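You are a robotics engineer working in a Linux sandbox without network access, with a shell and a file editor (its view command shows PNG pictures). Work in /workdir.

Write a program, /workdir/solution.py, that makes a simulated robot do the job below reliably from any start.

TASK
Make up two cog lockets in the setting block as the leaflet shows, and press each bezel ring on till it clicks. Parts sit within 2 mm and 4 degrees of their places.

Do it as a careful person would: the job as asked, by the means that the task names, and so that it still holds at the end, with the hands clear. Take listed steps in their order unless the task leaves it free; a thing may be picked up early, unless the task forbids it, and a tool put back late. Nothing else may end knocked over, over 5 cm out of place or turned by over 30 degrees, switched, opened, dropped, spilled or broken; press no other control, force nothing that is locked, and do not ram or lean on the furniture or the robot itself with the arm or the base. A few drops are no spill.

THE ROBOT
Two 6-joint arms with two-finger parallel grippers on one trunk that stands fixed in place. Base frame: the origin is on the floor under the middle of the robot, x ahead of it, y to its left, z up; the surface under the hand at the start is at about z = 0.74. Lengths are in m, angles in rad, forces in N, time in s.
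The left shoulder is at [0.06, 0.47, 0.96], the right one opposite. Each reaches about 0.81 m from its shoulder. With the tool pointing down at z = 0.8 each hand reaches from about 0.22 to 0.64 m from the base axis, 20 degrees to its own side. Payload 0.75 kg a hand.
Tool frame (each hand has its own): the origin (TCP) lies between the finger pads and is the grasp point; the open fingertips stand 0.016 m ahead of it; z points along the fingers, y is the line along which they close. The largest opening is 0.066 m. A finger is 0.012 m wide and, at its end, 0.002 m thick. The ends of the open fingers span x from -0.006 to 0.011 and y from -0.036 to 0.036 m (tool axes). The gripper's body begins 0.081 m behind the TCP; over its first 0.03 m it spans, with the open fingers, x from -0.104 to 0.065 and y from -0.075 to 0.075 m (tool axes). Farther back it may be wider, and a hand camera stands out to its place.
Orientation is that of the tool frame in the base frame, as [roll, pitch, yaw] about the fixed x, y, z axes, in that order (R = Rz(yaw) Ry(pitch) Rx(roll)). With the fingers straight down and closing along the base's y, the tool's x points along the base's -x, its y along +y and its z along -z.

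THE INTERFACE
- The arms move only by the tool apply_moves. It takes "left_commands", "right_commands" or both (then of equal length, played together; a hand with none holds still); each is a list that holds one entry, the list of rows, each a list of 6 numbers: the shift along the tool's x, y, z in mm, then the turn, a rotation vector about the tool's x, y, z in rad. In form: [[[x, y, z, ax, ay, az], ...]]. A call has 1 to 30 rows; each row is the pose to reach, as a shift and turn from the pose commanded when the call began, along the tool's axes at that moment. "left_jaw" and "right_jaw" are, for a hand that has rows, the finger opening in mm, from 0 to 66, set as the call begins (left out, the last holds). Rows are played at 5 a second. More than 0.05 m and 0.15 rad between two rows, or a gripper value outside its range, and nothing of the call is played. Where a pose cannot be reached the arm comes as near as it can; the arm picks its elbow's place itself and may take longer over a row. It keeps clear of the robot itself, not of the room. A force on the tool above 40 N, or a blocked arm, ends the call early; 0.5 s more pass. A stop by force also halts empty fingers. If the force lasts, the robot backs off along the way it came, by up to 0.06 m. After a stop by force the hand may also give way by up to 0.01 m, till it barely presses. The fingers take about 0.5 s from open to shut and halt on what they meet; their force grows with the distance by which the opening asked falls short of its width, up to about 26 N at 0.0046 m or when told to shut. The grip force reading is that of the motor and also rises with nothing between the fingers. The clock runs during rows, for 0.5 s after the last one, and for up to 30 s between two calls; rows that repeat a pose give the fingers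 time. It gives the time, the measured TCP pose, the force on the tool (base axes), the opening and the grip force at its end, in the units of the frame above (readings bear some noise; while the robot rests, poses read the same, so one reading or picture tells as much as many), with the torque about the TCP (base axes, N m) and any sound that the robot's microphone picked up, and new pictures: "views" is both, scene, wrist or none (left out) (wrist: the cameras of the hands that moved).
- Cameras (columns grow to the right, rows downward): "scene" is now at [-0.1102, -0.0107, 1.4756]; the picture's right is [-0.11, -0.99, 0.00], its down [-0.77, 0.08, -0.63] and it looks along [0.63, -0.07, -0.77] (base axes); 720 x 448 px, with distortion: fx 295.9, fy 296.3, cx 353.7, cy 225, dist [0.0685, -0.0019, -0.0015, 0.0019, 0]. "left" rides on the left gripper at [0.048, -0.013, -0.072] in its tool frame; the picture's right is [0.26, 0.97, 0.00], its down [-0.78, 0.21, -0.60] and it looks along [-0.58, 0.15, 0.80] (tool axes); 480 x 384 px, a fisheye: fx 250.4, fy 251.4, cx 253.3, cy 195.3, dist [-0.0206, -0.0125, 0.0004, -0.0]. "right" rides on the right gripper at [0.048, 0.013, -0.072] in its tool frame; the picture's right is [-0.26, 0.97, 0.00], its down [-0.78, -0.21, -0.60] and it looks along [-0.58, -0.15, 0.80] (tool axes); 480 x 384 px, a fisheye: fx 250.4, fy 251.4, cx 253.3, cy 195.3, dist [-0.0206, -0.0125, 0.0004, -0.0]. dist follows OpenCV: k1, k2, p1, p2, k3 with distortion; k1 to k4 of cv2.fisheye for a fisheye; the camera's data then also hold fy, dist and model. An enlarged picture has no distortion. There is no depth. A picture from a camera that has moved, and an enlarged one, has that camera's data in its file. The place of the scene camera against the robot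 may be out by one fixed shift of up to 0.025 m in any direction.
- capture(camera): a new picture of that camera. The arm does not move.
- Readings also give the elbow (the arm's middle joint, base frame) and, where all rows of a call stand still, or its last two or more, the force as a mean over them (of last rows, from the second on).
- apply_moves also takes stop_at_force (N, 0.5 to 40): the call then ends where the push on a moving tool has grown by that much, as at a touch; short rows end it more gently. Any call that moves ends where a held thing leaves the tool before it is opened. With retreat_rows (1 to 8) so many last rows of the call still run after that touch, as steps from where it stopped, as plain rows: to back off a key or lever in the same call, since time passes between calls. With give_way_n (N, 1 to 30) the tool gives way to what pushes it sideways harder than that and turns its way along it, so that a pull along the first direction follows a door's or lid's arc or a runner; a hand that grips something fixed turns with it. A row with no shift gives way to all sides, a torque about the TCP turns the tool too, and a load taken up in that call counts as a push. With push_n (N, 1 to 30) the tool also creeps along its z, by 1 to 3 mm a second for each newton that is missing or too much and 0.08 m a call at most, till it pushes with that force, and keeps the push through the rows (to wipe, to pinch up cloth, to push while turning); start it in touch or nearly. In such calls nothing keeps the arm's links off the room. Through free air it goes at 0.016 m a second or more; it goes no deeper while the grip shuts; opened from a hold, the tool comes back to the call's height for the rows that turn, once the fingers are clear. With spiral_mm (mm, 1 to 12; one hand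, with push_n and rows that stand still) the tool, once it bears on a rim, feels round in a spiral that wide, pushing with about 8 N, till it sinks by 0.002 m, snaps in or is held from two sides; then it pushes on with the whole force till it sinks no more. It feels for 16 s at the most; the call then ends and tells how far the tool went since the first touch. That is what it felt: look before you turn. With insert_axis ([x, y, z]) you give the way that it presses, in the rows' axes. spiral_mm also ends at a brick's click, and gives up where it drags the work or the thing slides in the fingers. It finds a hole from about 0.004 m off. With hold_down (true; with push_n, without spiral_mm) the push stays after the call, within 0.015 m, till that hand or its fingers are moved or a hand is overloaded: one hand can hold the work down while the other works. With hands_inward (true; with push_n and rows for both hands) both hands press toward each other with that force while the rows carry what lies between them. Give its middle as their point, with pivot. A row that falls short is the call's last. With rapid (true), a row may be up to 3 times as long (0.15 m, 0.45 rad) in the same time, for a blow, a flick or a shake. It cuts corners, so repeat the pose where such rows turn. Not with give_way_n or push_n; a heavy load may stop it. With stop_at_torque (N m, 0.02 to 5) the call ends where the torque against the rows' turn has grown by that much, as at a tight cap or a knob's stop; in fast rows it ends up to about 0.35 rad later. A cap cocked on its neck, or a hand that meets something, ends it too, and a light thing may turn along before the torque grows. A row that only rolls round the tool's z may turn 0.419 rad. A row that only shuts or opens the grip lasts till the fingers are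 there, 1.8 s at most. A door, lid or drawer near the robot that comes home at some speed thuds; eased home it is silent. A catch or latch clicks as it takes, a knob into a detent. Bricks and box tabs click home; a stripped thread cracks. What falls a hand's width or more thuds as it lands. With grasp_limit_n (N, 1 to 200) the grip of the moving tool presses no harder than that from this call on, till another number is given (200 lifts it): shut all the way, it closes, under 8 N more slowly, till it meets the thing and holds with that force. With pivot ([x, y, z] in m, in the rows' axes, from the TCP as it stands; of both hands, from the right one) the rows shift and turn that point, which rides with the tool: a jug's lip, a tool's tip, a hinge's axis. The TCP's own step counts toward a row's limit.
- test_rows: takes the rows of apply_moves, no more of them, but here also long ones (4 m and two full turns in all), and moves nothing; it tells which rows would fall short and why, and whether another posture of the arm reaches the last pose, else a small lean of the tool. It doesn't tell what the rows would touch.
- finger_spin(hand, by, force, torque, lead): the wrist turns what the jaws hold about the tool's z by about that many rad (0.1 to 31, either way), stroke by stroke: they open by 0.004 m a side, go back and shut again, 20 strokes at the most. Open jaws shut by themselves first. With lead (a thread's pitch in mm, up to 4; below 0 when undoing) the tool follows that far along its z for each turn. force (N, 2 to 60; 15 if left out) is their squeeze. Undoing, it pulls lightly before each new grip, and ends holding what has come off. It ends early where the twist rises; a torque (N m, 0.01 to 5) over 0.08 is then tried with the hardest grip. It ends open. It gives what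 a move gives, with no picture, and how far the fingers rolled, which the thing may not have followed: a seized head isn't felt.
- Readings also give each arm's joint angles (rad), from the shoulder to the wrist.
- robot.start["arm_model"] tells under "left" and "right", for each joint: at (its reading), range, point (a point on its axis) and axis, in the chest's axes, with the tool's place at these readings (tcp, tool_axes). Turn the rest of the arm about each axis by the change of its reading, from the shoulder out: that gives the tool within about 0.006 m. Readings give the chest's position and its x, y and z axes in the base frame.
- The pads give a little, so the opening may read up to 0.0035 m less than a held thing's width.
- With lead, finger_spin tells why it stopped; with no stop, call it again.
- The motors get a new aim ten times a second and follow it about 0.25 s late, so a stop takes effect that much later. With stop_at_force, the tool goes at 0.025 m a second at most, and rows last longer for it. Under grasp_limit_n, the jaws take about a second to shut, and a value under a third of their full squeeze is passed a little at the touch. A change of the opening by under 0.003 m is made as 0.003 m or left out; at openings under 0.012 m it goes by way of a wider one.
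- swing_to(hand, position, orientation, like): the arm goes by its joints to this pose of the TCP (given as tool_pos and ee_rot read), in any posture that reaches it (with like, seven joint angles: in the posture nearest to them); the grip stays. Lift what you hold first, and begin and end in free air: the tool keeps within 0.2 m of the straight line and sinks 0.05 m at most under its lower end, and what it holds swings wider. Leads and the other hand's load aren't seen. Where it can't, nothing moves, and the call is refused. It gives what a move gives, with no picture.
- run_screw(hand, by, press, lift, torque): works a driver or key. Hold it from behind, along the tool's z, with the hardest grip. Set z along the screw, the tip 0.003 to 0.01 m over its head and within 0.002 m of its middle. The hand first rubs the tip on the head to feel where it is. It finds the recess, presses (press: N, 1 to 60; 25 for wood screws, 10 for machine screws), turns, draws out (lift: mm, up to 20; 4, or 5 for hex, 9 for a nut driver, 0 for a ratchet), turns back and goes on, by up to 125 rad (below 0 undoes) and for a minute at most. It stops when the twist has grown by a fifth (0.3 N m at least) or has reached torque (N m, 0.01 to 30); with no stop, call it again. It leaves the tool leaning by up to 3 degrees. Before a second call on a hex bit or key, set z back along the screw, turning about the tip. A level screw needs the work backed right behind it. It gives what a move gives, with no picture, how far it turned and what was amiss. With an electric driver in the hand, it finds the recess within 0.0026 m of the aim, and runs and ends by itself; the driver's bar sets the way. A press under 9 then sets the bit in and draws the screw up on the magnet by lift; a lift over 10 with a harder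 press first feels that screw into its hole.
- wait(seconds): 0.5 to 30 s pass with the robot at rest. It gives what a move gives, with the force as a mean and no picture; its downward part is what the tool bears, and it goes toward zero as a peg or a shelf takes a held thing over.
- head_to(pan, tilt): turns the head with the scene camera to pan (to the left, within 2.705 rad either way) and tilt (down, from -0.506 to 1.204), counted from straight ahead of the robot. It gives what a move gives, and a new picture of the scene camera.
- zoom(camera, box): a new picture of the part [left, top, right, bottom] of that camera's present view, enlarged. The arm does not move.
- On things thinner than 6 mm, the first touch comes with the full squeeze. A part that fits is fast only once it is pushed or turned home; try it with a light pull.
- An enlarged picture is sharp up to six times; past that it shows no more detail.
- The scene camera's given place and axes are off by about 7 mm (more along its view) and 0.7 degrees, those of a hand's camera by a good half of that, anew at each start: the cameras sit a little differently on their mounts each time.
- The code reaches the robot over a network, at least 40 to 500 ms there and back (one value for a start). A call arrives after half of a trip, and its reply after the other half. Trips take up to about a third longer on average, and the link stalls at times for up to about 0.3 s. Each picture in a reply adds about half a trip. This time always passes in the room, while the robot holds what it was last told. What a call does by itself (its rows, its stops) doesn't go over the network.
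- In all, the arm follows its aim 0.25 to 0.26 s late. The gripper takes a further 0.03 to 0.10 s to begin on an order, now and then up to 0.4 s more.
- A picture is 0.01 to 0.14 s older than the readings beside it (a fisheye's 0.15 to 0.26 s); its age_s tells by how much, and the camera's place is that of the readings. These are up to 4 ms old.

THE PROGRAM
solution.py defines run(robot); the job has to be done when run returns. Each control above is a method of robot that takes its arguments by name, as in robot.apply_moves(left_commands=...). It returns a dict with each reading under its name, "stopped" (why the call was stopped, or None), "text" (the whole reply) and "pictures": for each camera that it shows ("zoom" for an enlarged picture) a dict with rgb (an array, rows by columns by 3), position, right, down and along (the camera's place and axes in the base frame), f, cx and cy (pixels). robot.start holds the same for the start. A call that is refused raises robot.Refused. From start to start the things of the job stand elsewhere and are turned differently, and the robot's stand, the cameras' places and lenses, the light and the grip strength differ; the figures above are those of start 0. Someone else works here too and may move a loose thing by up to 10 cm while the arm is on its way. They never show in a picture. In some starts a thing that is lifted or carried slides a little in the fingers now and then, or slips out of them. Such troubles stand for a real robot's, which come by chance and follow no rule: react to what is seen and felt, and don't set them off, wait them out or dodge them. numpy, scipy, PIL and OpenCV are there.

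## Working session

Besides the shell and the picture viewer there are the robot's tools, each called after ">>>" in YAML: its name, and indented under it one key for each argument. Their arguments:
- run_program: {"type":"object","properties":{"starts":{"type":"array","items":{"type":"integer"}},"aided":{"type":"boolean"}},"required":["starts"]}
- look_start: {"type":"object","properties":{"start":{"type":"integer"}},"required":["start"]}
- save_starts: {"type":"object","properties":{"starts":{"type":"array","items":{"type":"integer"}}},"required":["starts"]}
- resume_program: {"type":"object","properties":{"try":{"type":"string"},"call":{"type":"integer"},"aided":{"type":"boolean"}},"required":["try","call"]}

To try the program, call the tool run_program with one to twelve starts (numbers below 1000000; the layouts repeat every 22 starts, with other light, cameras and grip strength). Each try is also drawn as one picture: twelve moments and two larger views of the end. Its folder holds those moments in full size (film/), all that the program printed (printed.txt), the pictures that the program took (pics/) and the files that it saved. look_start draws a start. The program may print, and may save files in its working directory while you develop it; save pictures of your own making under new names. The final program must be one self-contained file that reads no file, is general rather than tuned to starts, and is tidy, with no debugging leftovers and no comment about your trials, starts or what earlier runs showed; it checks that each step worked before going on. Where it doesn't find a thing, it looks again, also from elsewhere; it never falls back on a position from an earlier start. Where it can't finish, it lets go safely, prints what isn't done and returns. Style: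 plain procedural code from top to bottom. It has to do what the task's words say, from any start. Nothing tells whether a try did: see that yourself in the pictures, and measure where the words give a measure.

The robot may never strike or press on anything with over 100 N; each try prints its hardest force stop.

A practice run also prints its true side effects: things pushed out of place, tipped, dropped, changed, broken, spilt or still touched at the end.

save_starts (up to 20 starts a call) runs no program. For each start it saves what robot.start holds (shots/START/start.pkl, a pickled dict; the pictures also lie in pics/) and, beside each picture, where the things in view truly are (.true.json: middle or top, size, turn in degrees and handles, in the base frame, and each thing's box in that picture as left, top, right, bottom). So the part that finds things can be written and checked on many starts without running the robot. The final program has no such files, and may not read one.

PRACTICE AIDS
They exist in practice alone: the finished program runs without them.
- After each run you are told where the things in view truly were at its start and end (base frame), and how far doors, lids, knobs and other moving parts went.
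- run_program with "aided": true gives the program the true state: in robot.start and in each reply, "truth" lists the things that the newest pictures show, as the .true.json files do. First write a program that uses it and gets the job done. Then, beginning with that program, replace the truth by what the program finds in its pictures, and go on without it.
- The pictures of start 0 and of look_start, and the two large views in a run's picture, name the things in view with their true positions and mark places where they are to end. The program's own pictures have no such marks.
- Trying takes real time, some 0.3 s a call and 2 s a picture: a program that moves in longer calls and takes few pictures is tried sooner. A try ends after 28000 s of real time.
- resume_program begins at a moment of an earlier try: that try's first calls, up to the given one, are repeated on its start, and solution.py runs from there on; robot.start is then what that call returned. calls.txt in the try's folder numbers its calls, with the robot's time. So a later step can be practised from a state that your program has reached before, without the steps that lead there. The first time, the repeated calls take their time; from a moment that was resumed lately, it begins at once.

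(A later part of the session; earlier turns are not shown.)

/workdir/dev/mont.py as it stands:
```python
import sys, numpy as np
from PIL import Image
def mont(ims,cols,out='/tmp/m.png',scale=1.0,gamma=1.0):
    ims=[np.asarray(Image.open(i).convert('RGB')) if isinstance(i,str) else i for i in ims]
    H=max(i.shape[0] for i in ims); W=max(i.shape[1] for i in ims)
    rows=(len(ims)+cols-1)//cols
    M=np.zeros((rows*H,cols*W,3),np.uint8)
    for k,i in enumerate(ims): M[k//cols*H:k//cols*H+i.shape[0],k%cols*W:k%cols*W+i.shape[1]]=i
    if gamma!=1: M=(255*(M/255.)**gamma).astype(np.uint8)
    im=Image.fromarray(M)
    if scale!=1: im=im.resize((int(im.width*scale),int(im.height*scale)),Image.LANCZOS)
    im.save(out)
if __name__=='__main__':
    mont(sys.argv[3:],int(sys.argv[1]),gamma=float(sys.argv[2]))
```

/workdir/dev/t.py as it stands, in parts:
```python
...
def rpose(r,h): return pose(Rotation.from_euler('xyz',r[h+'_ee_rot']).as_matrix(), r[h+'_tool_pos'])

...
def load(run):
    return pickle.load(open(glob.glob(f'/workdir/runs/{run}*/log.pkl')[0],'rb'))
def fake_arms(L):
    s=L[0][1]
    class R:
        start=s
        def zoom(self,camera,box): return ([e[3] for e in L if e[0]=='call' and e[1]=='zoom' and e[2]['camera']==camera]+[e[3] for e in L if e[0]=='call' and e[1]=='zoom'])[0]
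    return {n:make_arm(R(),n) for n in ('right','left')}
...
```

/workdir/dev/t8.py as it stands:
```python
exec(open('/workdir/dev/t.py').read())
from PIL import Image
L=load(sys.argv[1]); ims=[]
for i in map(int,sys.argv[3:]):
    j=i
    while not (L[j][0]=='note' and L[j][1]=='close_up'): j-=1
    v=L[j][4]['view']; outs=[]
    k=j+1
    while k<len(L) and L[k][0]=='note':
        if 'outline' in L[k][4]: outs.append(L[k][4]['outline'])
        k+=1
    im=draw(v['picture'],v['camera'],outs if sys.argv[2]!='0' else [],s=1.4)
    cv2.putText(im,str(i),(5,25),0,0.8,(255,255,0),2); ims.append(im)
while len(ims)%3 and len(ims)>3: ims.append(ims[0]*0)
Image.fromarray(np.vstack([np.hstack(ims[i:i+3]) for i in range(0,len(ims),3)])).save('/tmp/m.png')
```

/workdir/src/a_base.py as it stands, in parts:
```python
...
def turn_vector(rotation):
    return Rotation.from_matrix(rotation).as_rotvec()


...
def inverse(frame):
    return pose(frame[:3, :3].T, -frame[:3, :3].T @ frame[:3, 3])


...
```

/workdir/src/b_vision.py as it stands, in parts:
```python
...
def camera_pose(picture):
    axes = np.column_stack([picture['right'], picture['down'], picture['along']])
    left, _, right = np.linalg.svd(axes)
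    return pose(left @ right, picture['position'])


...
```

```bash
cd /workdir && cut -c1-120 runs/015_start6/notes.txt | grep -v -E 'locate|settle|land|look' | head -120; grep -n -i -E "click|sound|heard|stopped in" runs/015_start6/printed.txt | cut -c1-200; python3 - <<'E'
exec(open('/workdir/dev/t.py').read())
for run in ('015_start0','015_start6'):
    L=load(run); A=fake_arms(L); last=None; D={'left':[],'right':[]}
    for e in L:
        if e[0]=='call' and e[1]=='apply_moves': last=e[3]
        if e[0]=='call' and e[1]=='zoom' and last is not None:
            n=e[2]['camera']; m=inverse(rpose(last,n))@camera_pose(e[3]['pictures']['zoom'])
            d=m@inverse(A[n]['zoom_mount']); D[n].append(np.r_[d[:3,3],turn_vector(d[:3,:3])]*1000)
    for n in D:
        if D[n]: print(run,n,np.median(D[n],0),np.std(D[n],0),(A[n]['zoom_mount'][:3,3]-A[n]['mount'][:3,3])*1000)
E
```

```text
6 fingers r 1.0 [-7.31 -1.8   5.09]
13 fingers l 1.0 [ 2.85 -2.09 -1.55]
17 PART r case -1 0.3861402301577013 12.7
41 before grip r [-0.08 -0.92 -0.96]
46 gripped r [-0.29  0.19 -4.01] 50.5 5.9
51 lifted r [-0.27  0.22 -4.1 ] 50.5
66 above r [-0.3   1.5   9.52]
80 down r [1.75 2.63 0.53] hand z 4.63176072377431 4.10369786343609
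104 down r [1.11 1.64 0.67] hand z 4.773121680140855 4.10369786343609
118 down r [0.51 1.35 0.64] hand z 4.74860874409648 4.10369786343609
124 down r [0.51 1.1  0.65] hand z 4.7552444544098105 4.10369786343609
129 released r [0.35 0.9  0.69] 53.6
139 PART l case 1 -0.5186335778921265 27.3
167 before grip l [ 0.67 -0.63 -0.14]
172 gripped l [ 1.3  -0.17 -2.53] 50.2 6.3
177 lifted l [ 1.38 -0.17 -2.6 ] 50.2
196 above l [-1.4  -0.05  9.11]
250 down l [-0.47  2.38  1.07] hand z 3.6863818627511336 3.700000000000002
304 down l [0.16 1.92 1.1 ] hand z 3.7147456657955766 3.700000000000002
334 down l [-0.67  0.95  3.  ] hand z 5.611904826196456 3.700000000000002
356 down l [-0.25  0.43  2.9 ] hand z 5.502668716524096 3.700000000000002
361 released l [0.79 1.4  2.92] 52.8
371 PART r disc -1 0.23789314840180603 133.5
407 before grip r [-0.98 -0.63 -0.95]
412 gripped r [-0.04  0.03  0.96] 39.1 6.0
417 lifted r [0.11 0.02 1.2 ] 39.1
436 above r [ 0.89  2.67 18.42]
452 down r [-0.08  1.34 13.35] hand z 12.147510498472084 11.5
460 down r [ 0.84  1.02 13.37] hand z 12.16974352299311 11.5
466 down r [ 0.81  0.88 13.36] hand z 12.157024486943564 11.5
472 down r [ 0.81  0.79 13.36] hand z 12.159646180698827 11.5
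477 released r [ 0.67  0.43 13.61] 42.2
487 PART l disc 1 -0.4000494653807319 387.3
525 before grip l [ 0.59 -0.67 -0.21]
530 gripped l [1.44 0.01 1.46] 39.1 5.3
535 lifted l [1.55 0.08 1.47] 39.1
556 above l [-0.35 -0.26 17.47]
610 down l [-1.12 -0.7   9.81] hand z 8.375890420722607 11.5
628 down l [-0.22  0.71  9.96] hand z 8.497196430342274 11.5
634 down l [-0.44  0.53 10.57] hand z 9.107301468456203 11.5
640 down l [-0.11  0.93 10.94] hand z 9.478334685912222 11.5
645 released l [ 0.74  0.7  11.24] 42.2
655 PART r cog -1 0.3936133912257966 484.6
671 before grip r [-0.73 -0.38 -0.78]
676 gripped r [ 0.49 -0.96  1.37] 21.3 0.0
681 lifted r [ 0.49 -0.96  1.37] 0.0
698 above r [-1.12  1.2  17.47]
710 down r [ 0.18  1.41 10.49] hand z 9.12202174410829 11.5
728 down r [ 0.87  1.28 10.73] hand z 9.359437098519725 11.5
740 down r [ 0.6   0.53 11.33] hand z 9.959361060500326 11.5
758 down r [ 0.29  0.79 11.36] hand z 9.998255245897342 11.5
763 released r [ 1.09  0.16 11.41] 4.199999999999999
773 PART l cog 1 -0.4991850353633333 652.9
797 before grip l [ 2.49 -1.44 -0.69]
809 before grip l [ 0.2  -0.32 -0.77]
814 gripped l [ 1.9  -0.75  0.41] 23.2 0.1
819 lifted l [ 1.9  -0.75  0.41] 0.0
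834 above l [-0.62 -0.63 20.66]
852 down l [0.37 0.79 9.02] hand z 8.606121625741245 11.5
894 down l [-0.19  0.91  9.05] hand z 8.638187036226288 11.5
908 down l [-0.66  0.49  9.09] hand z 8.688185474708757 11.5
930 down l [-0.17  1.13  9.23] hand z 8.829899638049795 11.5
935 released l [0.59 0.52 9.44] 4.199999999999999
945 PART r lens -1 0.2941540132391594 756.1
969 before grip r [-0.78 -0.69 -0.76]
974 gripped r [ 0.06  0.05 -1.2 ] 39.1 7.1
979 lifted r [ 0.14  0.14 -1.39] 39.1
994 above r [ 0.5   1.85 15.35]
1012 down r [-0.1   1.32 10.92] hand z 12.310120691024641 11.5
1022 down r [ 0.68  0.78 10.93] hand z 12.312120663706482 11.5
1034 down r [ 0.2   1.22 10.92] hand z 12.304076678512263 11.5
1048 down r [ 1.01  0.97 11.  ] hand z 12.385311068478968 11.5
1053 released r [-0.6   3.39 11.54] 41.8
1063 PART l lens 1 -0.41961756024601565 924.8
1087 before grip l [ 0.5  -1.42  0.04]
1093 before grip l [ 0.92 -0.5   0.52]
1098 gripped l [ 0.52 -0.05 -0.27] 39.1 4.4
1103 lifted l [ 0.61 -0.13 -0.46] 39.1
1120 above l [-0.97 -1.04 16.83]
1138 down l [ 0.32  1.15 11.36] hand z 11.824154327910687 11.5
1180 down l [-0.59  3.07  8.63] hand z 9.099091668823819 11.5
1198 down l [0.08 2.75 8.69] hand z 9.150877897512261 11.5
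1252 down l [-0.6  -0.42  9.47] hand z 9.926874965638426 11.5
1257 released l [0.84 0.72 8.41] 41.8
1267 PART r bezel -1 0.157837607003474 1027.7
1287 before grip r [-0.63 -0.22 -1.18]
1293 before grip r [-0.92 -0.22 -1.51]
1303 before grip r [-0.41 -0.74 -0.46]
1308 gripped r [-0.16  0.15 -2.14] 49.8 6.3
1313 lifted r [-0.16  0.15 -2.14] 49.8
1330 above r [ 0.57 -0.14 14.59]
1350 down r [1.48 2.05 9.96] hand z 12.099072039484271 12.639058022158592
1368 down r [1.5  1.58 8.82] hand z 10.954869069581978 12.639058022158592
1378 down r [1.43 1.77 8.66] hand z 10.798955866594454 12.639058022158592
1392 down r [1.51 2.02 8.58] hand z 10.721186934980066 12.639058022158592
1397 released r [1.51 1.49 8.65] 52.8
1425 push r 10 [3.35 2.66 9.87] [-7.3, -5.7, 12.0] None
1429 push r 20 [5.47 3.96 9.61] [-9.7, -6.2, 20.7] None
1433 push r 30 [ 6.7   4.17 10.14] [-1.9, -2.8, 3.8] stopped in row 5 (right hand): the force on the tool passed its lim
1444 PART l bezel 1 -0.30452234346671375 1236.3
1466 before grip l [ 0.01 -0.42 -0.75]
1471 gripped l [ 0.17 -0.33 -3.48] 50.2 8.0
1476 lifted l [ 0.25  0.22 -2.81] 50.2
1491 above l [ 0.88  2.46 18.71]
1537 down l [0.71 0.04 9.56] hand z 12.376073972944921 13.309721436603656
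1549 down l [ 0.6   0.33 11.34] hand z 14.157308682356307 13.309721436603656
1569 down l [ 0.39  0.64 11.91] hand z 14.722623082923533 13.309721436603656
1585 down l [ 0.93  0.17 12.21] hand z 15.028648773263718 13.309721436603656
1590 released l [ 0.14 -1.87 10.24] 54.0
1622 push l 10 [ 3.12 -3.73  7.5 ] [-5.5, 7.4, 11.6] None
1626 push l 20 [ 7.82 -5.77  3.98] [-10.5, 12.2, 21.2] None
1630 push l 30 [ 17.93 -11.2    4.32] [-0.1, 1.0, 0.5] stopped in row 11 (left hand): the force on the tool passed its l
71:stopped in row 5 (right hand): the force on the tool passed its limit at 40 N (the readings are from after the stop); the commanded pose is now the measured one
144:stopped in row 11 (left hand): the force on the tool passed its limit at 40 N (the readings are from after the stop); the commanded pose is now the measured one
161:<run_path>.Trouble: the left arm was stopped: stopped in row 2 (left hand): the held thing left the tool; the commanded pose is now the measured one
015_start0 left [-0.26 -1.45  0.28  0.06  0.79 -1.13] [0. 0. 0. 0. 0. 0.] [-0.1  0.  -0. ]
015_start0 right [ 1.54 -0.45  0.4   0.65 -0.14 -0.58] [0.19 0.21 0.2  0.87 0.7  0.58] [0. 0. 0.]
015_start6 left [-0.35 -0.53 -0.55  0.13  0.08  0.47] [0.19 0.27 0.2  0.85 0.8  0.63] [-0.5  -0.    0.19]
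015_start6 right [ 1.13 -0.59 -0.14  2.7  -0.04  1.25] [0.25 0.18 0.22 0.74 0.9  0.6 ] [0. 0. 0.]
```

```bash
cd /workdir && sed -n '/PART r cog/,/PART l cog/p' runs/015_start6/notes.txt | grep -v -E 'land' | cut -c1-130 | head -24; python3 dev/t8.py 015_start6 1 356 372 610 671 676 974
```

```text
655 PART r cog -1 0.3936133912257966 484.6
658 look r 0.76 [-1.97  3.01 -4.35] [-0.35  0.1  -0.33]
660    settle r [-0.51  2.18  1.55] [ 0.    4.35  4.34 -1.95  0.5   5.88]
662 look r 0.72 [ 0.36  1.06 -1.12] [-0.26  0.46  0.11]
665 locate  0.15 [ 96.29 -64.54  20.99] -0.9478226549931427
667    settle r [-0.15 -0.05  0.09] [  0.     4.85   6.27 -10.56  -0.91  12.91]
670 locate  0.15 [ 96.15 -64.37  20.93] -0.5512963170083389
671 before grip r [-0.73 -0.38 -0.78]
675 locate  0.18 [ 96.99 -64.95  20.97] -2.5395785676212954
676 gripped r [ 0.49 -0.96  1.37] 21.3 0.0
680 locate  0.26 [ 92.15 -67.08  53.7 ] -2.2001430577759713
681 lifted r [ 0.49 -0.96  1.37] 0.0
684 look r 0.72 [1.72 1.36 7.11] [0.05 0.03 0.57]
686    settle r [ 3.   -3.01  2.05] [  0.     3.63  10.3  -13.33  -7.14  16.18]
688    settle r [-1.65 -0.43 -1.56] [  0.     6.89   7.54  27.21 -10.72 -20.03]
690 look r 0.72 [-1.65  0.54 -0.17] [0.47 0.13 0.36]
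692    settle r [-2.87 -1.91 -3.16] [  0.     6.43   6.7   22.15 -11.32 -15.64]
694    settle r [-0.93 -0.25 -0.44] [  0.     5.31   0.65  13.82 -12.43  -7.9 ]
697 locate  0.95 [  0.8  -45.77  32.48] -0.00016491569444682433
698 above r [-1.12  1.2  17.47]
709 locate  0.95 [  1.31 -46.    32.78] -0.00019801168475889818
710 down r [ 0.18  1.41 10.49] hand z 9.12202174410829 11.5
727 locate  0.95 [  1.23 -46.14  32.82] -0.00020259633161852546
728 down r [ 0.87  1.28 10.73] hand z 9.359437098519725 11.5
```

View /tmp/m.png

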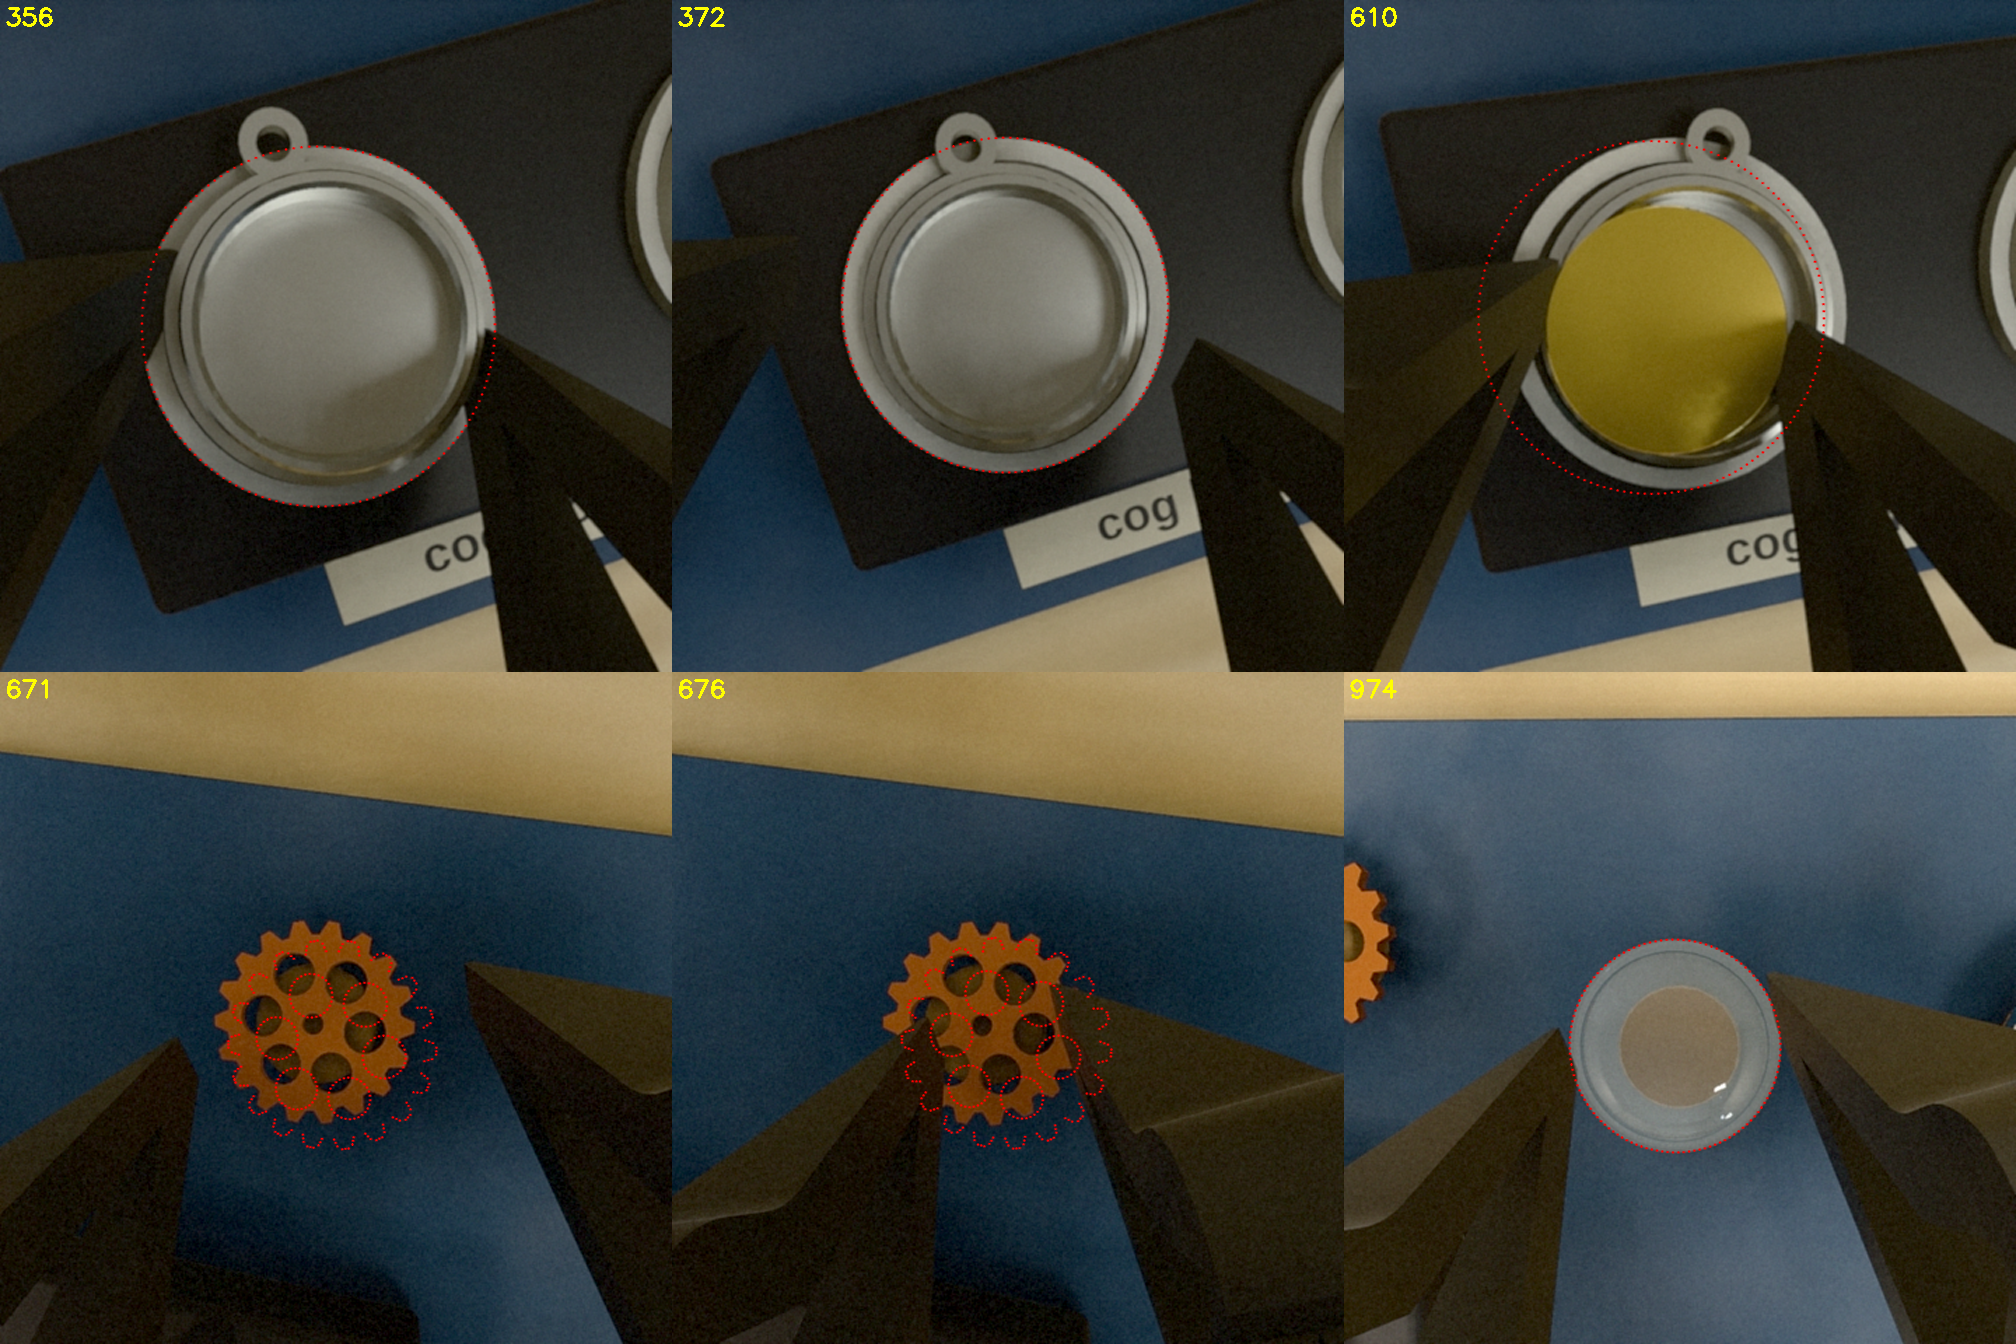

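```bash
cd /workdir && ls -la . src dev runs | head -120 && cat src/a_base.py src/b_vision.py
```

```text
.:
total 64
drwxr-xr-x  8 agent agent  4096 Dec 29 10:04 .
drwxr-xr-x 22 root  root   4096 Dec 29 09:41 ..
drwxr-xr-x  2 agent agent  4096 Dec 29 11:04 dev
drwxr-xr-x  2 agent agent  4096 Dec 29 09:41 pics
drwxr-xr-x 26 agent agent  4096 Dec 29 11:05 runs
drwxr-xr-x 14 agent agent  4096 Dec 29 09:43 shots
-rw-r--r--  1 agent agent 31409 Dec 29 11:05 solution.py
drwxr-xr-x  2 agent agent  4096 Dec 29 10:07 src
drwxr-xr-x  3 agent agent  4096 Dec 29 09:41 start0

dev:
total 140
drwxr-xr-x 2 agent agent 4096 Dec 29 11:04 .
drwxr-xr-x 8 agent agent 4096 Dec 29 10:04 ..
-rw-r--r-- 1 agent agent 1813 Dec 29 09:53 ba.py
-rw-r--r-- 1 agent agent 4094 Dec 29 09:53 ba2.py
-rw-r--r-- 1 agent agent 3880 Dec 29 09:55 ba3.py
-rwxr-xr-x 1 agent agent  162 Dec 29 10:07 build.sh
-rw-r--r-- 1 agent agent 1278 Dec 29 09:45 e1.py
-rw-r--r-- 1 agent agent 1648 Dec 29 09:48 e2.py
-rw-r--r-- 1 agent agent 1397 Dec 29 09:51 e3.py
-rw-r--r-- 1 agent agent  555 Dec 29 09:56 e4.py
-rw-r--r-- 1 agent agent 3682 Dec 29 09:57 fing.py
-rw-r--r-- 1 agent agent 2237 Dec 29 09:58 fing2.py
-rw-r--r-- 1 agent agent 2880 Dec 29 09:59 fing3.py
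-rw-r--r-- 1 agent agent 1817 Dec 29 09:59 fing4.py
-rw-r--r-- 1 agent agent  822 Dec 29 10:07 harness.py
-rw-r--r-- 1 agent agent 4421 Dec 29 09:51 lib0.py
-rw-r--r-- 1 agent agent  713 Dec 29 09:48 mont.py
-rw-r--r-- 1 agent agent 3032 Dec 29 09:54 prof.py
-rw-r--r-- 1 agent agent  975 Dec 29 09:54 prof2.py
-rw-r--r-- 1 agent agent 1913 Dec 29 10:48 t.py
-rw-r--r-- 1 agent agent 1776 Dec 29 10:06 t1.py
-rw-r--r-- 1 agent agent  783 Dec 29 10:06 t2.py
-rw-r--r-- 1 agent agent 1201 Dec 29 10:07 t3.py
-rw-r--r-- 1 agent agent  886 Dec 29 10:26 t4.py
-rw-r--r-- 1 agent agent  751 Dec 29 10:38 t5.py
-rw-r--r-- 1 agent agent  487 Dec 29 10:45 t6.py
-rw-r--r-- 1 agent agent  569 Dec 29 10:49 t7.py
-rw-r--r-- 1 agent agent  651 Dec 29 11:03 t8.py
-rw-r--r-- 1 agent agent  291 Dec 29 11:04 t9.py
-rw-r--r-- 1 agent agent 5640 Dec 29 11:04 x1.py
-rw-r--r-- 1 agent agent 2509 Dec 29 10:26 x2.py
-rw-r--r-- 1 agent agent 2756 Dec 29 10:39 x3.py
-rw-r--r-- 1 agent agent 1454 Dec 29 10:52 x4.py

runs:
total 104
drwxr-xr-x 26 agent agent 4096 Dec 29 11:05 .
drwxr-xr-x  8 agent agent 4096 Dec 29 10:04 ..
drwxr-xr-x  4 agent agent 4096 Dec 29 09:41 001_start0
drwxr-xr-x  4 agent agent 4096 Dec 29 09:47 003_start0
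drwxr-xr-x  4 agent agent 4096 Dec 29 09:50 004_start0
drwxr-xr-x  4 agent agent 4096 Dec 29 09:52 005_start3
drwxr-xr-x  4 agent agent 4096 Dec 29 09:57 006_start0
drwxr-xr-x  4 agent agent 4096 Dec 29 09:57 006_start1
drwxr-xr-x  4 agent agent 4096 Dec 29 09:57 006_start2
drwxr-xr-x  4 agent agent 4096 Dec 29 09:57 006_start4
drwxr-xr-x  4 agent agent 4096 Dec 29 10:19 007_start0
drwxr-xr-x  4 agent agent 4096 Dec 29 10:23 008_start0
drwxr-xr-x  4 agent agent 4096 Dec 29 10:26 009_start1
drwxr-xr-x  4 agent agent 4096 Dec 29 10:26 009_start2
drwxr-xr-x  4 agent agent 4096 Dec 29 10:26 009_start4
drwxr-xr-x  4 agent agent 4096 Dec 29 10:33 010_start1
drwxr-xr-x  4 agent agent 4096 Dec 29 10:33 010_start2
drwxr-xr-x  4 agent agent 4096 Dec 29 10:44 011_start1
drwxr-xr-x  4 agent agent 4096 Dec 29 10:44 011_start2
drwxr-xr-x  4 agent agent 4096 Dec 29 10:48 012_start1
drwxr-xr-x  4 agent agent 4096 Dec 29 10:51 013_start1
drwxr-xr-x  4 agent agent 4096 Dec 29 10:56 014_start0
drwxr-xr-x  4 agent agent 4096 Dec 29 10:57 014_start1
drwxr-xr-x  4 agent agent 4096 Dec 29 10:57 014_start2
drwxr-xr-x  4 agent agent 4096 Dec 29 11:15 015_start0
drwxr-xr-x  4 agent agent 4096 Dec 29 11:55 015_start6

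src:
total 36
drwxr-xr-x 2 agent agent  4096 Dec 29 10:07 .
drwxr-xr-x 8 agent agent  4096 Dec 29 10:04 ..
-rw-r--r-- 1 agent agent  2739 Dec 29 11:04 a_base.py
-rw-r--r-- 1 agent agent 11008 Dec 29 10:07 b_vision.py
-rw-r--r-- 1 agent agent  7821 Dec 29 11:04 c_arm.py
-rw-r--r-- 1 agent agent  3379 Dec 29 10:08 d_look.py
"""Makes up two cog lockets in the setting block with two arms and their hand cameras.

The board frame has its origin on the table under the middle of the setting block, x away from
the robot, y to the left and z up. Lengths are in m and angles in rad.
"""
import cv2
import numpy as np
from scipy.ndimage import gaussian_filter1d
from scipy.spatial.transform import Rotation

MM = 0.001
UP = np.array([0.0, 0.0, 1.0])
TABLE_HEIGHT = 0.74

# The job board and the setting block.
BOARD = (-74.3 * MM, 144.4 * MM, 279.3 * MM)    # near edge, far edge, half length
BOARD_TOP = 9 * MM
BLOCK = (-42 * MM, 42 * MM, 90 * MM)
BLOCK_TOP = 31 * MM
POCKET_Y = 45.4 * MM
POCKET_INNER, POCKET_OUTER, POCKET_TOP = 26.15 * MM, 30.6 * MM, 34.7 * MM

# The parts: where the left one's underside lies on its stand, the radius and height of its edge,
# and the radius of the stand.
PARTS = {
    'case': dict(stand=(-15 * MM, 145 * MM, 19 * MM), radius=25.6 * MM, edge=7.4 * MM, post=15 * MM),
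    'disc': dict(stand=(-15 * MM, 225 * MM, 21 * MM), radius=20 * MM, edge=1 * MM, post=11.8 * MM),
    'cog': dict(stand=(97 * MM, 65 * MM, 21 * MM), radius=19.5 * MM, edge=2 * MM, post=11.8 * MM),
    'lens': dict(stand=(80 * MM, 145 * MM, 21 * MM), radius=19.9 * MM, edge=3 * MM, post=11.8 * MM),
    'bezel': dict(stand=(80 * MM, 228 * MM, 21 * MM), radius=25.5 * MM, edge=4.4 * MM, post=23 * MM),
}
NECK_TOP = 11.5 * MM

# The lowest corner of a leaning finger, and the other end of its tip (tool frame, y left out).
CORNER = np.array([-0.8 * MM, 0.0, 16 * MM])
TIP_END = np.array([8.7 * MM, 0.0, 16 * MM])

# What rises outward across an edge, as weights of the logarithms of red, green and blue.
TO_BLUE = np.array([-0.5, 0.0, 0.5])
TO_LIGHT = np.array([0.17, 0.17, 0.17])
TO_RED = np.array([1.0, -1.0, 0.0])

JOINTS = [0, 1, 3, 4, 5, 6]
ZOOM_BOX = [135, 70, 375, 262]
DESCENT = MM * np.array([18, 10, 5, 3, 2, 1.5, 1, 0.5, 0])    # the rows of a descent, as heights


class Trouble(Exception):
    """A step that could not be done."""


# ---------------------------------------------------------------- poses

def turn(vector):
    return cv2.Rodrigues(np.asarray(vector, float))[0]


def turn_vector(rotation):
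    return Rotation.from_matrix(rotation).as_rotvec()


def pose(rotation, position):
    result = np.eye(4)
    result[:3, :3], result[:3, 3] = rotation, position
    return result


def shift(vector):
    return pose(np.eye(3), vector)


def inverse(frame):
    return pose(frame[:3, :3].T, -frame[:3, :3].T @ frame[:3, 3])


def apply(frame, points):
    return np.asarray(points) @ frame[:3, :3].T + frame[:3, 3]


def motion(twist, pivot):
    rotation = turn(twist[3:])
    return pose(rotation, pivot - rotation @ pivot + twist[:3])


# ---------------------------------------------------------------- pictures

def camera_pose(picture):
    axes = np.column_stack([picture['right'], picture['down'], picture['along']])
    left, _, right = np.linalg.svd(axes)
    return pose(left @ right, picture['position'])


def project(picture, points):
    """Pixels of points given in the camera's frame."""
    x, y, z = np.atleast_2d(points).T
    if picture.get('model') == 'fisheye':
        radius = np.hypot(x, y) + 1e-12
        angle = np.arctan2(radius, z)
        scale = angle * np.polyval([*picture['dist'][::-1], 1], angle ** 2) / radius
        x, y = x * scale, y * scale
    else:
        x, y = x / np.maximum(z, 1e-3), y / np.maximum(z, 1e-3)
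        if 'dist' in picture:
            k1, k2, p1, p2, k3 = picture['dist']
            r2 = x * x + y * y
            scale = np.polyval([k3, k2, k1, 1], r2)
            x, y = (x * scale + 2 * p1 * x * y + p2 * (r2 + 2 * x * x),
                    y * scale + 2 * p2 * x * y + p1 * (r2 + 2 * y * y))
    return np.column_stack([picture['f'] * x + picture['cx'],
                            picture.get('fy', picture['f']) * y + picture['cy']])


def sample(image, pixels):
    pixels = pixels.astype(np.float32)
    return cv2.remap(image.astype(np.float32), pixels[..., 0], pixels[..., 1], cv2.INTER_LINEAR)


def tone(rgb, weights):
    return (np.log(rgb + 15.0) * weights).sum(-1)


def top_view(picture, camera, centre, half, step):
    """The picture as seen from above on the level of centre; rows run along x, columns along y."""
    x, y = (np.arange(-round(h / step), round(h / step) + 1) * step for h in half)
    grid = np.stack(np.meshgrid(x, y, [0.0], indexing='ij'), -1)[:, :, 0] + centre
    pixels = project(picture, apply(inverse(camera), grid.reshape(-1, 3)))
    return sample(picture['rgb'], pixels.reshape(len(x), len(y), 2)), grid


# An outline is an array with a row for each edge point: its place, its direction (anticlockwise
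# from above) and what rises outward across it.

def line(start, end, rise, count=40):
    start, end = np.array(start, float), np.array(end, float)
    along = (end - start) / np.linalg.norm(end - start)
    return np.column_stack([np.linspace(start, end, count + 2)[1:-1], np.tile([*along, *rise], (count, 1))])


def circle(centre, radius, rise, count=90):
    angle = np.arange(count) * 2 * np.pi / count
    out = np.column_stack([np.cos(angle), np.sin(angle), 0 * angle])
    return np.column_stack([centre + radius * out, np.cross(UP, out), np.tile(rise, (count, 1))])


def rectangle(size, height, rise):
    near, far, half = size
    corners = np.array([(near, -half, height), (far, -half, height), (far, half, height), (near, half, height)])
    return np.vstack([line(a, b, rise, int(np.linalg.norm(b - a) / (2.5 * MM)))
                      for a, b in zip(corners, np.roll(corners, -1, 0))])


def facing(outline, eye):
    return ((eye - outline[:, :3]) * np.cross(outline[:, 3:6], UP)).sum(1) > 0


def silhouette(outline, depth, eye):
    """The outline of a top face, moved down to the foot of its wall where that wall is in sight."""
    outline = outline.copy()
    outline[facing(outline, eye), 2] -= depth
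    return outline


def moved(frame, outline):
    return np.column_stack([apply(frame, outline[:, :3]), outline[:, 3:6] @ frame[:3, :3].T, outline[:, 6:]])


def find_edges(picture, pixels, normals, rises, reach):
    """How far along its normal each edge lies in the picture, and whether it is there at all."""
    steps = np.arange(-reach - 3, reach + 3.1, 0.5)
    rgb = sample(picture['rgb'], pixels[:, None] + steps[:, None] * normals[:, None])
    blur = 2 * np.clip(reach / 7, 0.9, 3)
    profile = tone(rgb, rises[:, None])
    slope = gaussian_filter1d(profile, blur, axis=1, order=1) * blur
    score = slope
    if reach <= 4:
        score = np.linalg.norm(gaussian_filter1d(rgb, blur, axis=1, order=1), axis=2) * (slope > 0)
    best = (score * (1 - 0.4 * (steps / reach) ** 2))[:, 6:-6].argmax(1) + 6
    rows = np.arange(len(best))
    before, peak, after = (score[rows, best + k] for k in (-1, 0, 1))
    fine = np.clip(0.5 * (before - after) / np.minimum(before - 2 * peak + after, -1e-9), -1, 1)
    return steps[best] + 0.5 * fine, (slope[rows, best] > 0.015) & (np.abs(steps[best]) < reach)


def fit_outline(picture, camera, outline, pivot, slack, reaches, hidden=None):
    """The motion that lays an outline on the picture's edges, and the share of it that then fits.

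    slack tells how far it is likely to shift and to turn about the pivot, on each axis.
    """
    height, width = picture['rgb'].shape[:2]
    slack, twist, view = np.array(slack, float), np.zeros(6), inverse(camera)
    share = 0.0
    for reach in reaches:
        now = moved(view @ motion(twist * slack, pivot), outline)
        pixels = project(picture, now[:, :3])
        along = project(picture, now[:, :3] + 1e-4 * now[:, 3:6]) - pixels
        normals = np.column_stack([-along[:, 1], along[:, 0]]) / (np.linalg.norm(along, axis=1)[:, None] + 1e-12)
        seen = (now[:, 2] > 0.02) & (pixels > 6).all(1) & (pixels < [width - 7, height - 7]).all(1)
        if hidden is not None:
            seen[seen] = ~hidden[pixels[seen, 1].astype(int), pixels[seen, 0].astype(int)]
        if seen.sum() < 20:
            return np.eye(4), 0.0
        points, pixels, normals = outline[seen, :3], pixels[seen], normals[seen]
        offsets, found = find_edges(picture, pixels, normals, outline[seen, 6:], reach)
        goals = (pixels * normals).sum(1) + offsets
        scale = max(0.4, reach / 5)

        def misses(trial):
            return (project(picture, apply(view @ motion(trial * slack, pivot), points)) * normals).sum(1) - goals

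        slopes = np.column_stack([(misses(twist + 1e-3 * e) - misses(twist)) / 1e-3 for e in np.eye(6)])
        for _ in range(6):
            miss = misses(twist)
            weights = found / (1 + (miss / scale) ** 2) / (4 * scale) ** 2
            twist -= np.linalg.solve(slopes.T @ (slopes * weights[:, None]) + np.eye(6),
                                     slopes.T @ (weights * miss) + twist)
        share = np.mean(found & (np.abs(misses(twist)) < 1.2))
    return motion(twist * slack, pivot), share


def finger_outline(opening):
    """The edges by which the fingertips stand out in the hand camera's picture (tool frame)."""
    edges = []
    for side in (1, -1):
        across = np.array([0, side * opening / 2, 0])
        corner, end = CORNER + across, TIP_END + across
        back = end + [0, side * 3.2 * MM, 0]
        for a, b in ((corner + 18 * MM * np.array([-0.36, side * 0.10, -1]), corner), (corner, end),
                     (back, back + 12 * MM * np.array([0.215, side * 0.40, -1]))):
            edges.append(line(*(a, b)[::-side], TO_LIGHT, 20))
    return np.vstack(edges)


def finger_mask(picture, mount, opening):
    """The pixels of a hand camera's picture that the fingers or the lens's rim may cover."""
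    mask = np.zeros(picture['rgb'].shape[:2], np.uint8)
    hull = MM * np.array([(11, -1, 17), (-2, -1, 17), (11, 5, 17), (-2, 5, 17),
                          (-30, 3, -55), (22, 0, -55), (28, 36, -55), (-30, 45, -55)])
    for side in (1, -1):
        points = (hull + [0, opening / 2, 0]) * [1, side, 1]
        pixels = np.clip(project(picture, apply(inverse(mount), points)), -5000, 5000)
        cv2.fillConvexPoly(mask, cv2.convexHull(pixels.astype(np.int32)), 1)
    if picture.get('model') == 'fisheye':
        rows, columns = np.indices(mask.shape)
        mask[np.hypot(columns - picture['cx'], rows - picture['cy']) > 0.98 * picture['f']] = 1
    return cv2.dilate(mask, np.ones((7, 7), np.uint8)) > 0


def stand_place(kind, side):
    return np.array(PARTS[kind]['stand']) * [1, side, 1]


def pocket_place(side):
    return np.array([0, side * POCKET_Y, BLOCK_TOP])


def pocket_outline(side, eye):
    ring = circle(np.array([0, side * POCKET_Y, POCKET_TOP]), POCKET_OUTER, -TO_LIGHT, 120)
    return silhouette(ring, POCKET_TOP - BLOCK_TOP, eye)


def hole(centre, radius, rise, count=30):
    return circle(centre, radius, rise, count) * [1, 1, 1, -1, -1, -1, 1, 1, 1]


def part_outline(kind):
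    """A part's outline from above, about the middle of its underside."""
    top = PARTS[kind]['edge'] * UP
    rim = circle(top, PARTS[kind]['radius'], TO_BLUE, 120)
    if kind == 'case':
        bail = top + [29.3 * MM, 0, 0]
        loop = circle(bail, 5.3 * MM, TO_BLUE, 40)
        return np.vstack([rim[6:-5], loop[loop[:, 0] > 27 * MM], hole(bail, 2.7 * MM, TO_BLUE)])
    if kind == 'cog':
        tooth = MM * np.array([(16.7, -2.1, 2), (19.45, -1.25, 2), (19.45, 1.25, 2), (16.7, 2.1, 2)])
        tooth = np.vstack([line(a, b, -TO_RED, 3) for a, b in zip(tooth, tooth[1:])])
        window = hole(top + [0, 10.15 * MM, 0], 3.95 * MM, -TO_RED)
        return np.vstack([moved(pose(turn(np.radians(20 * k - 2) * UP), 0), tooth) for k in range(18)]
                         + [moved(pose(turn(np.radians(60 * k) * UP), 0), window) for k in range(6)])
    return rim


def board_outline(taken, eye):
    """All that stands out on the board, where taken names the parts that have left their stands."""
    edges = [rectangle(BOARD, BOARD_TOP, -TO_BLUE),
             silhouette(rectangle(BLOCK, BLOCK_TOP, TO_BLUE), BLOCK_TOP - BOARD_TOP, eye)]
    for side in (1, -1):
        edges.append(pocket_outline(side, eye))
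        for kind, part in PARTS.items():
            place = stand_place(kind, side)
            if (kind, side) in taken or kind == 'lens':
                top = circle(place, part['post'], TO_BLUE, 40)
                edges.append(top[~facing(top, eye)])
            elif kind != 'cog':
                top = circle(place + part['edge'] * UP, part['radius'], TO_BLUE, 60)
                edges.append(top[~facing(top, eye)])
    return np.vstack(edges)


def find_board(picture, camera):
    """The board frame in the frame in which the camera's pose is given, or None."""
    step = 4 * MM
    rgb, grid = top_view(picture, camera, np.array([0.5, 0, TABLE_HEIGHT + BOARD_TOP]), (0.5, 0.9), step)
    navy = (tone(rgb, TO_BLUE) > 0.1) & (rgb[..., 2] > 1.15 * rgb[..., 1])
    wood = tone(rgb, TO_BLUE) < -0.15
    x, y = np.meshgrid(*[np.arange(-85, 86) * step] * 2, indexing='ij')
    best, frame = 0.5, None
    for yaw in np.radians(np.arange(-40, 41, 2)):
        ahead, aside = x * np.cos(yaw) + y * np.sin(yaw), y * np.cos(yaw) - x * np.sin(yaw)
        beyond = np.maximum(np.maximum(BOARD[0] - ahead, ahead - BOARD[1]), np.abs(aside) - BOARD[2])
        inside, around = beyond < 0, (beyond > 0) & (beyond < 25 * MM)
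        score = np.minimum(cv2.filter2D(navy * 1.0, -1, inside / inside.sum()) + 0.2,
                           cv2.filter2D(wood * 1.0, -1, around / around.sum()))
        if score.max() > best:
            best = score.max()
            frame = pose(turn(yaw * UP), grid.reshape(-1, 3)[score.argmax()] - BOARD_TOP * UP)
    return frame
```

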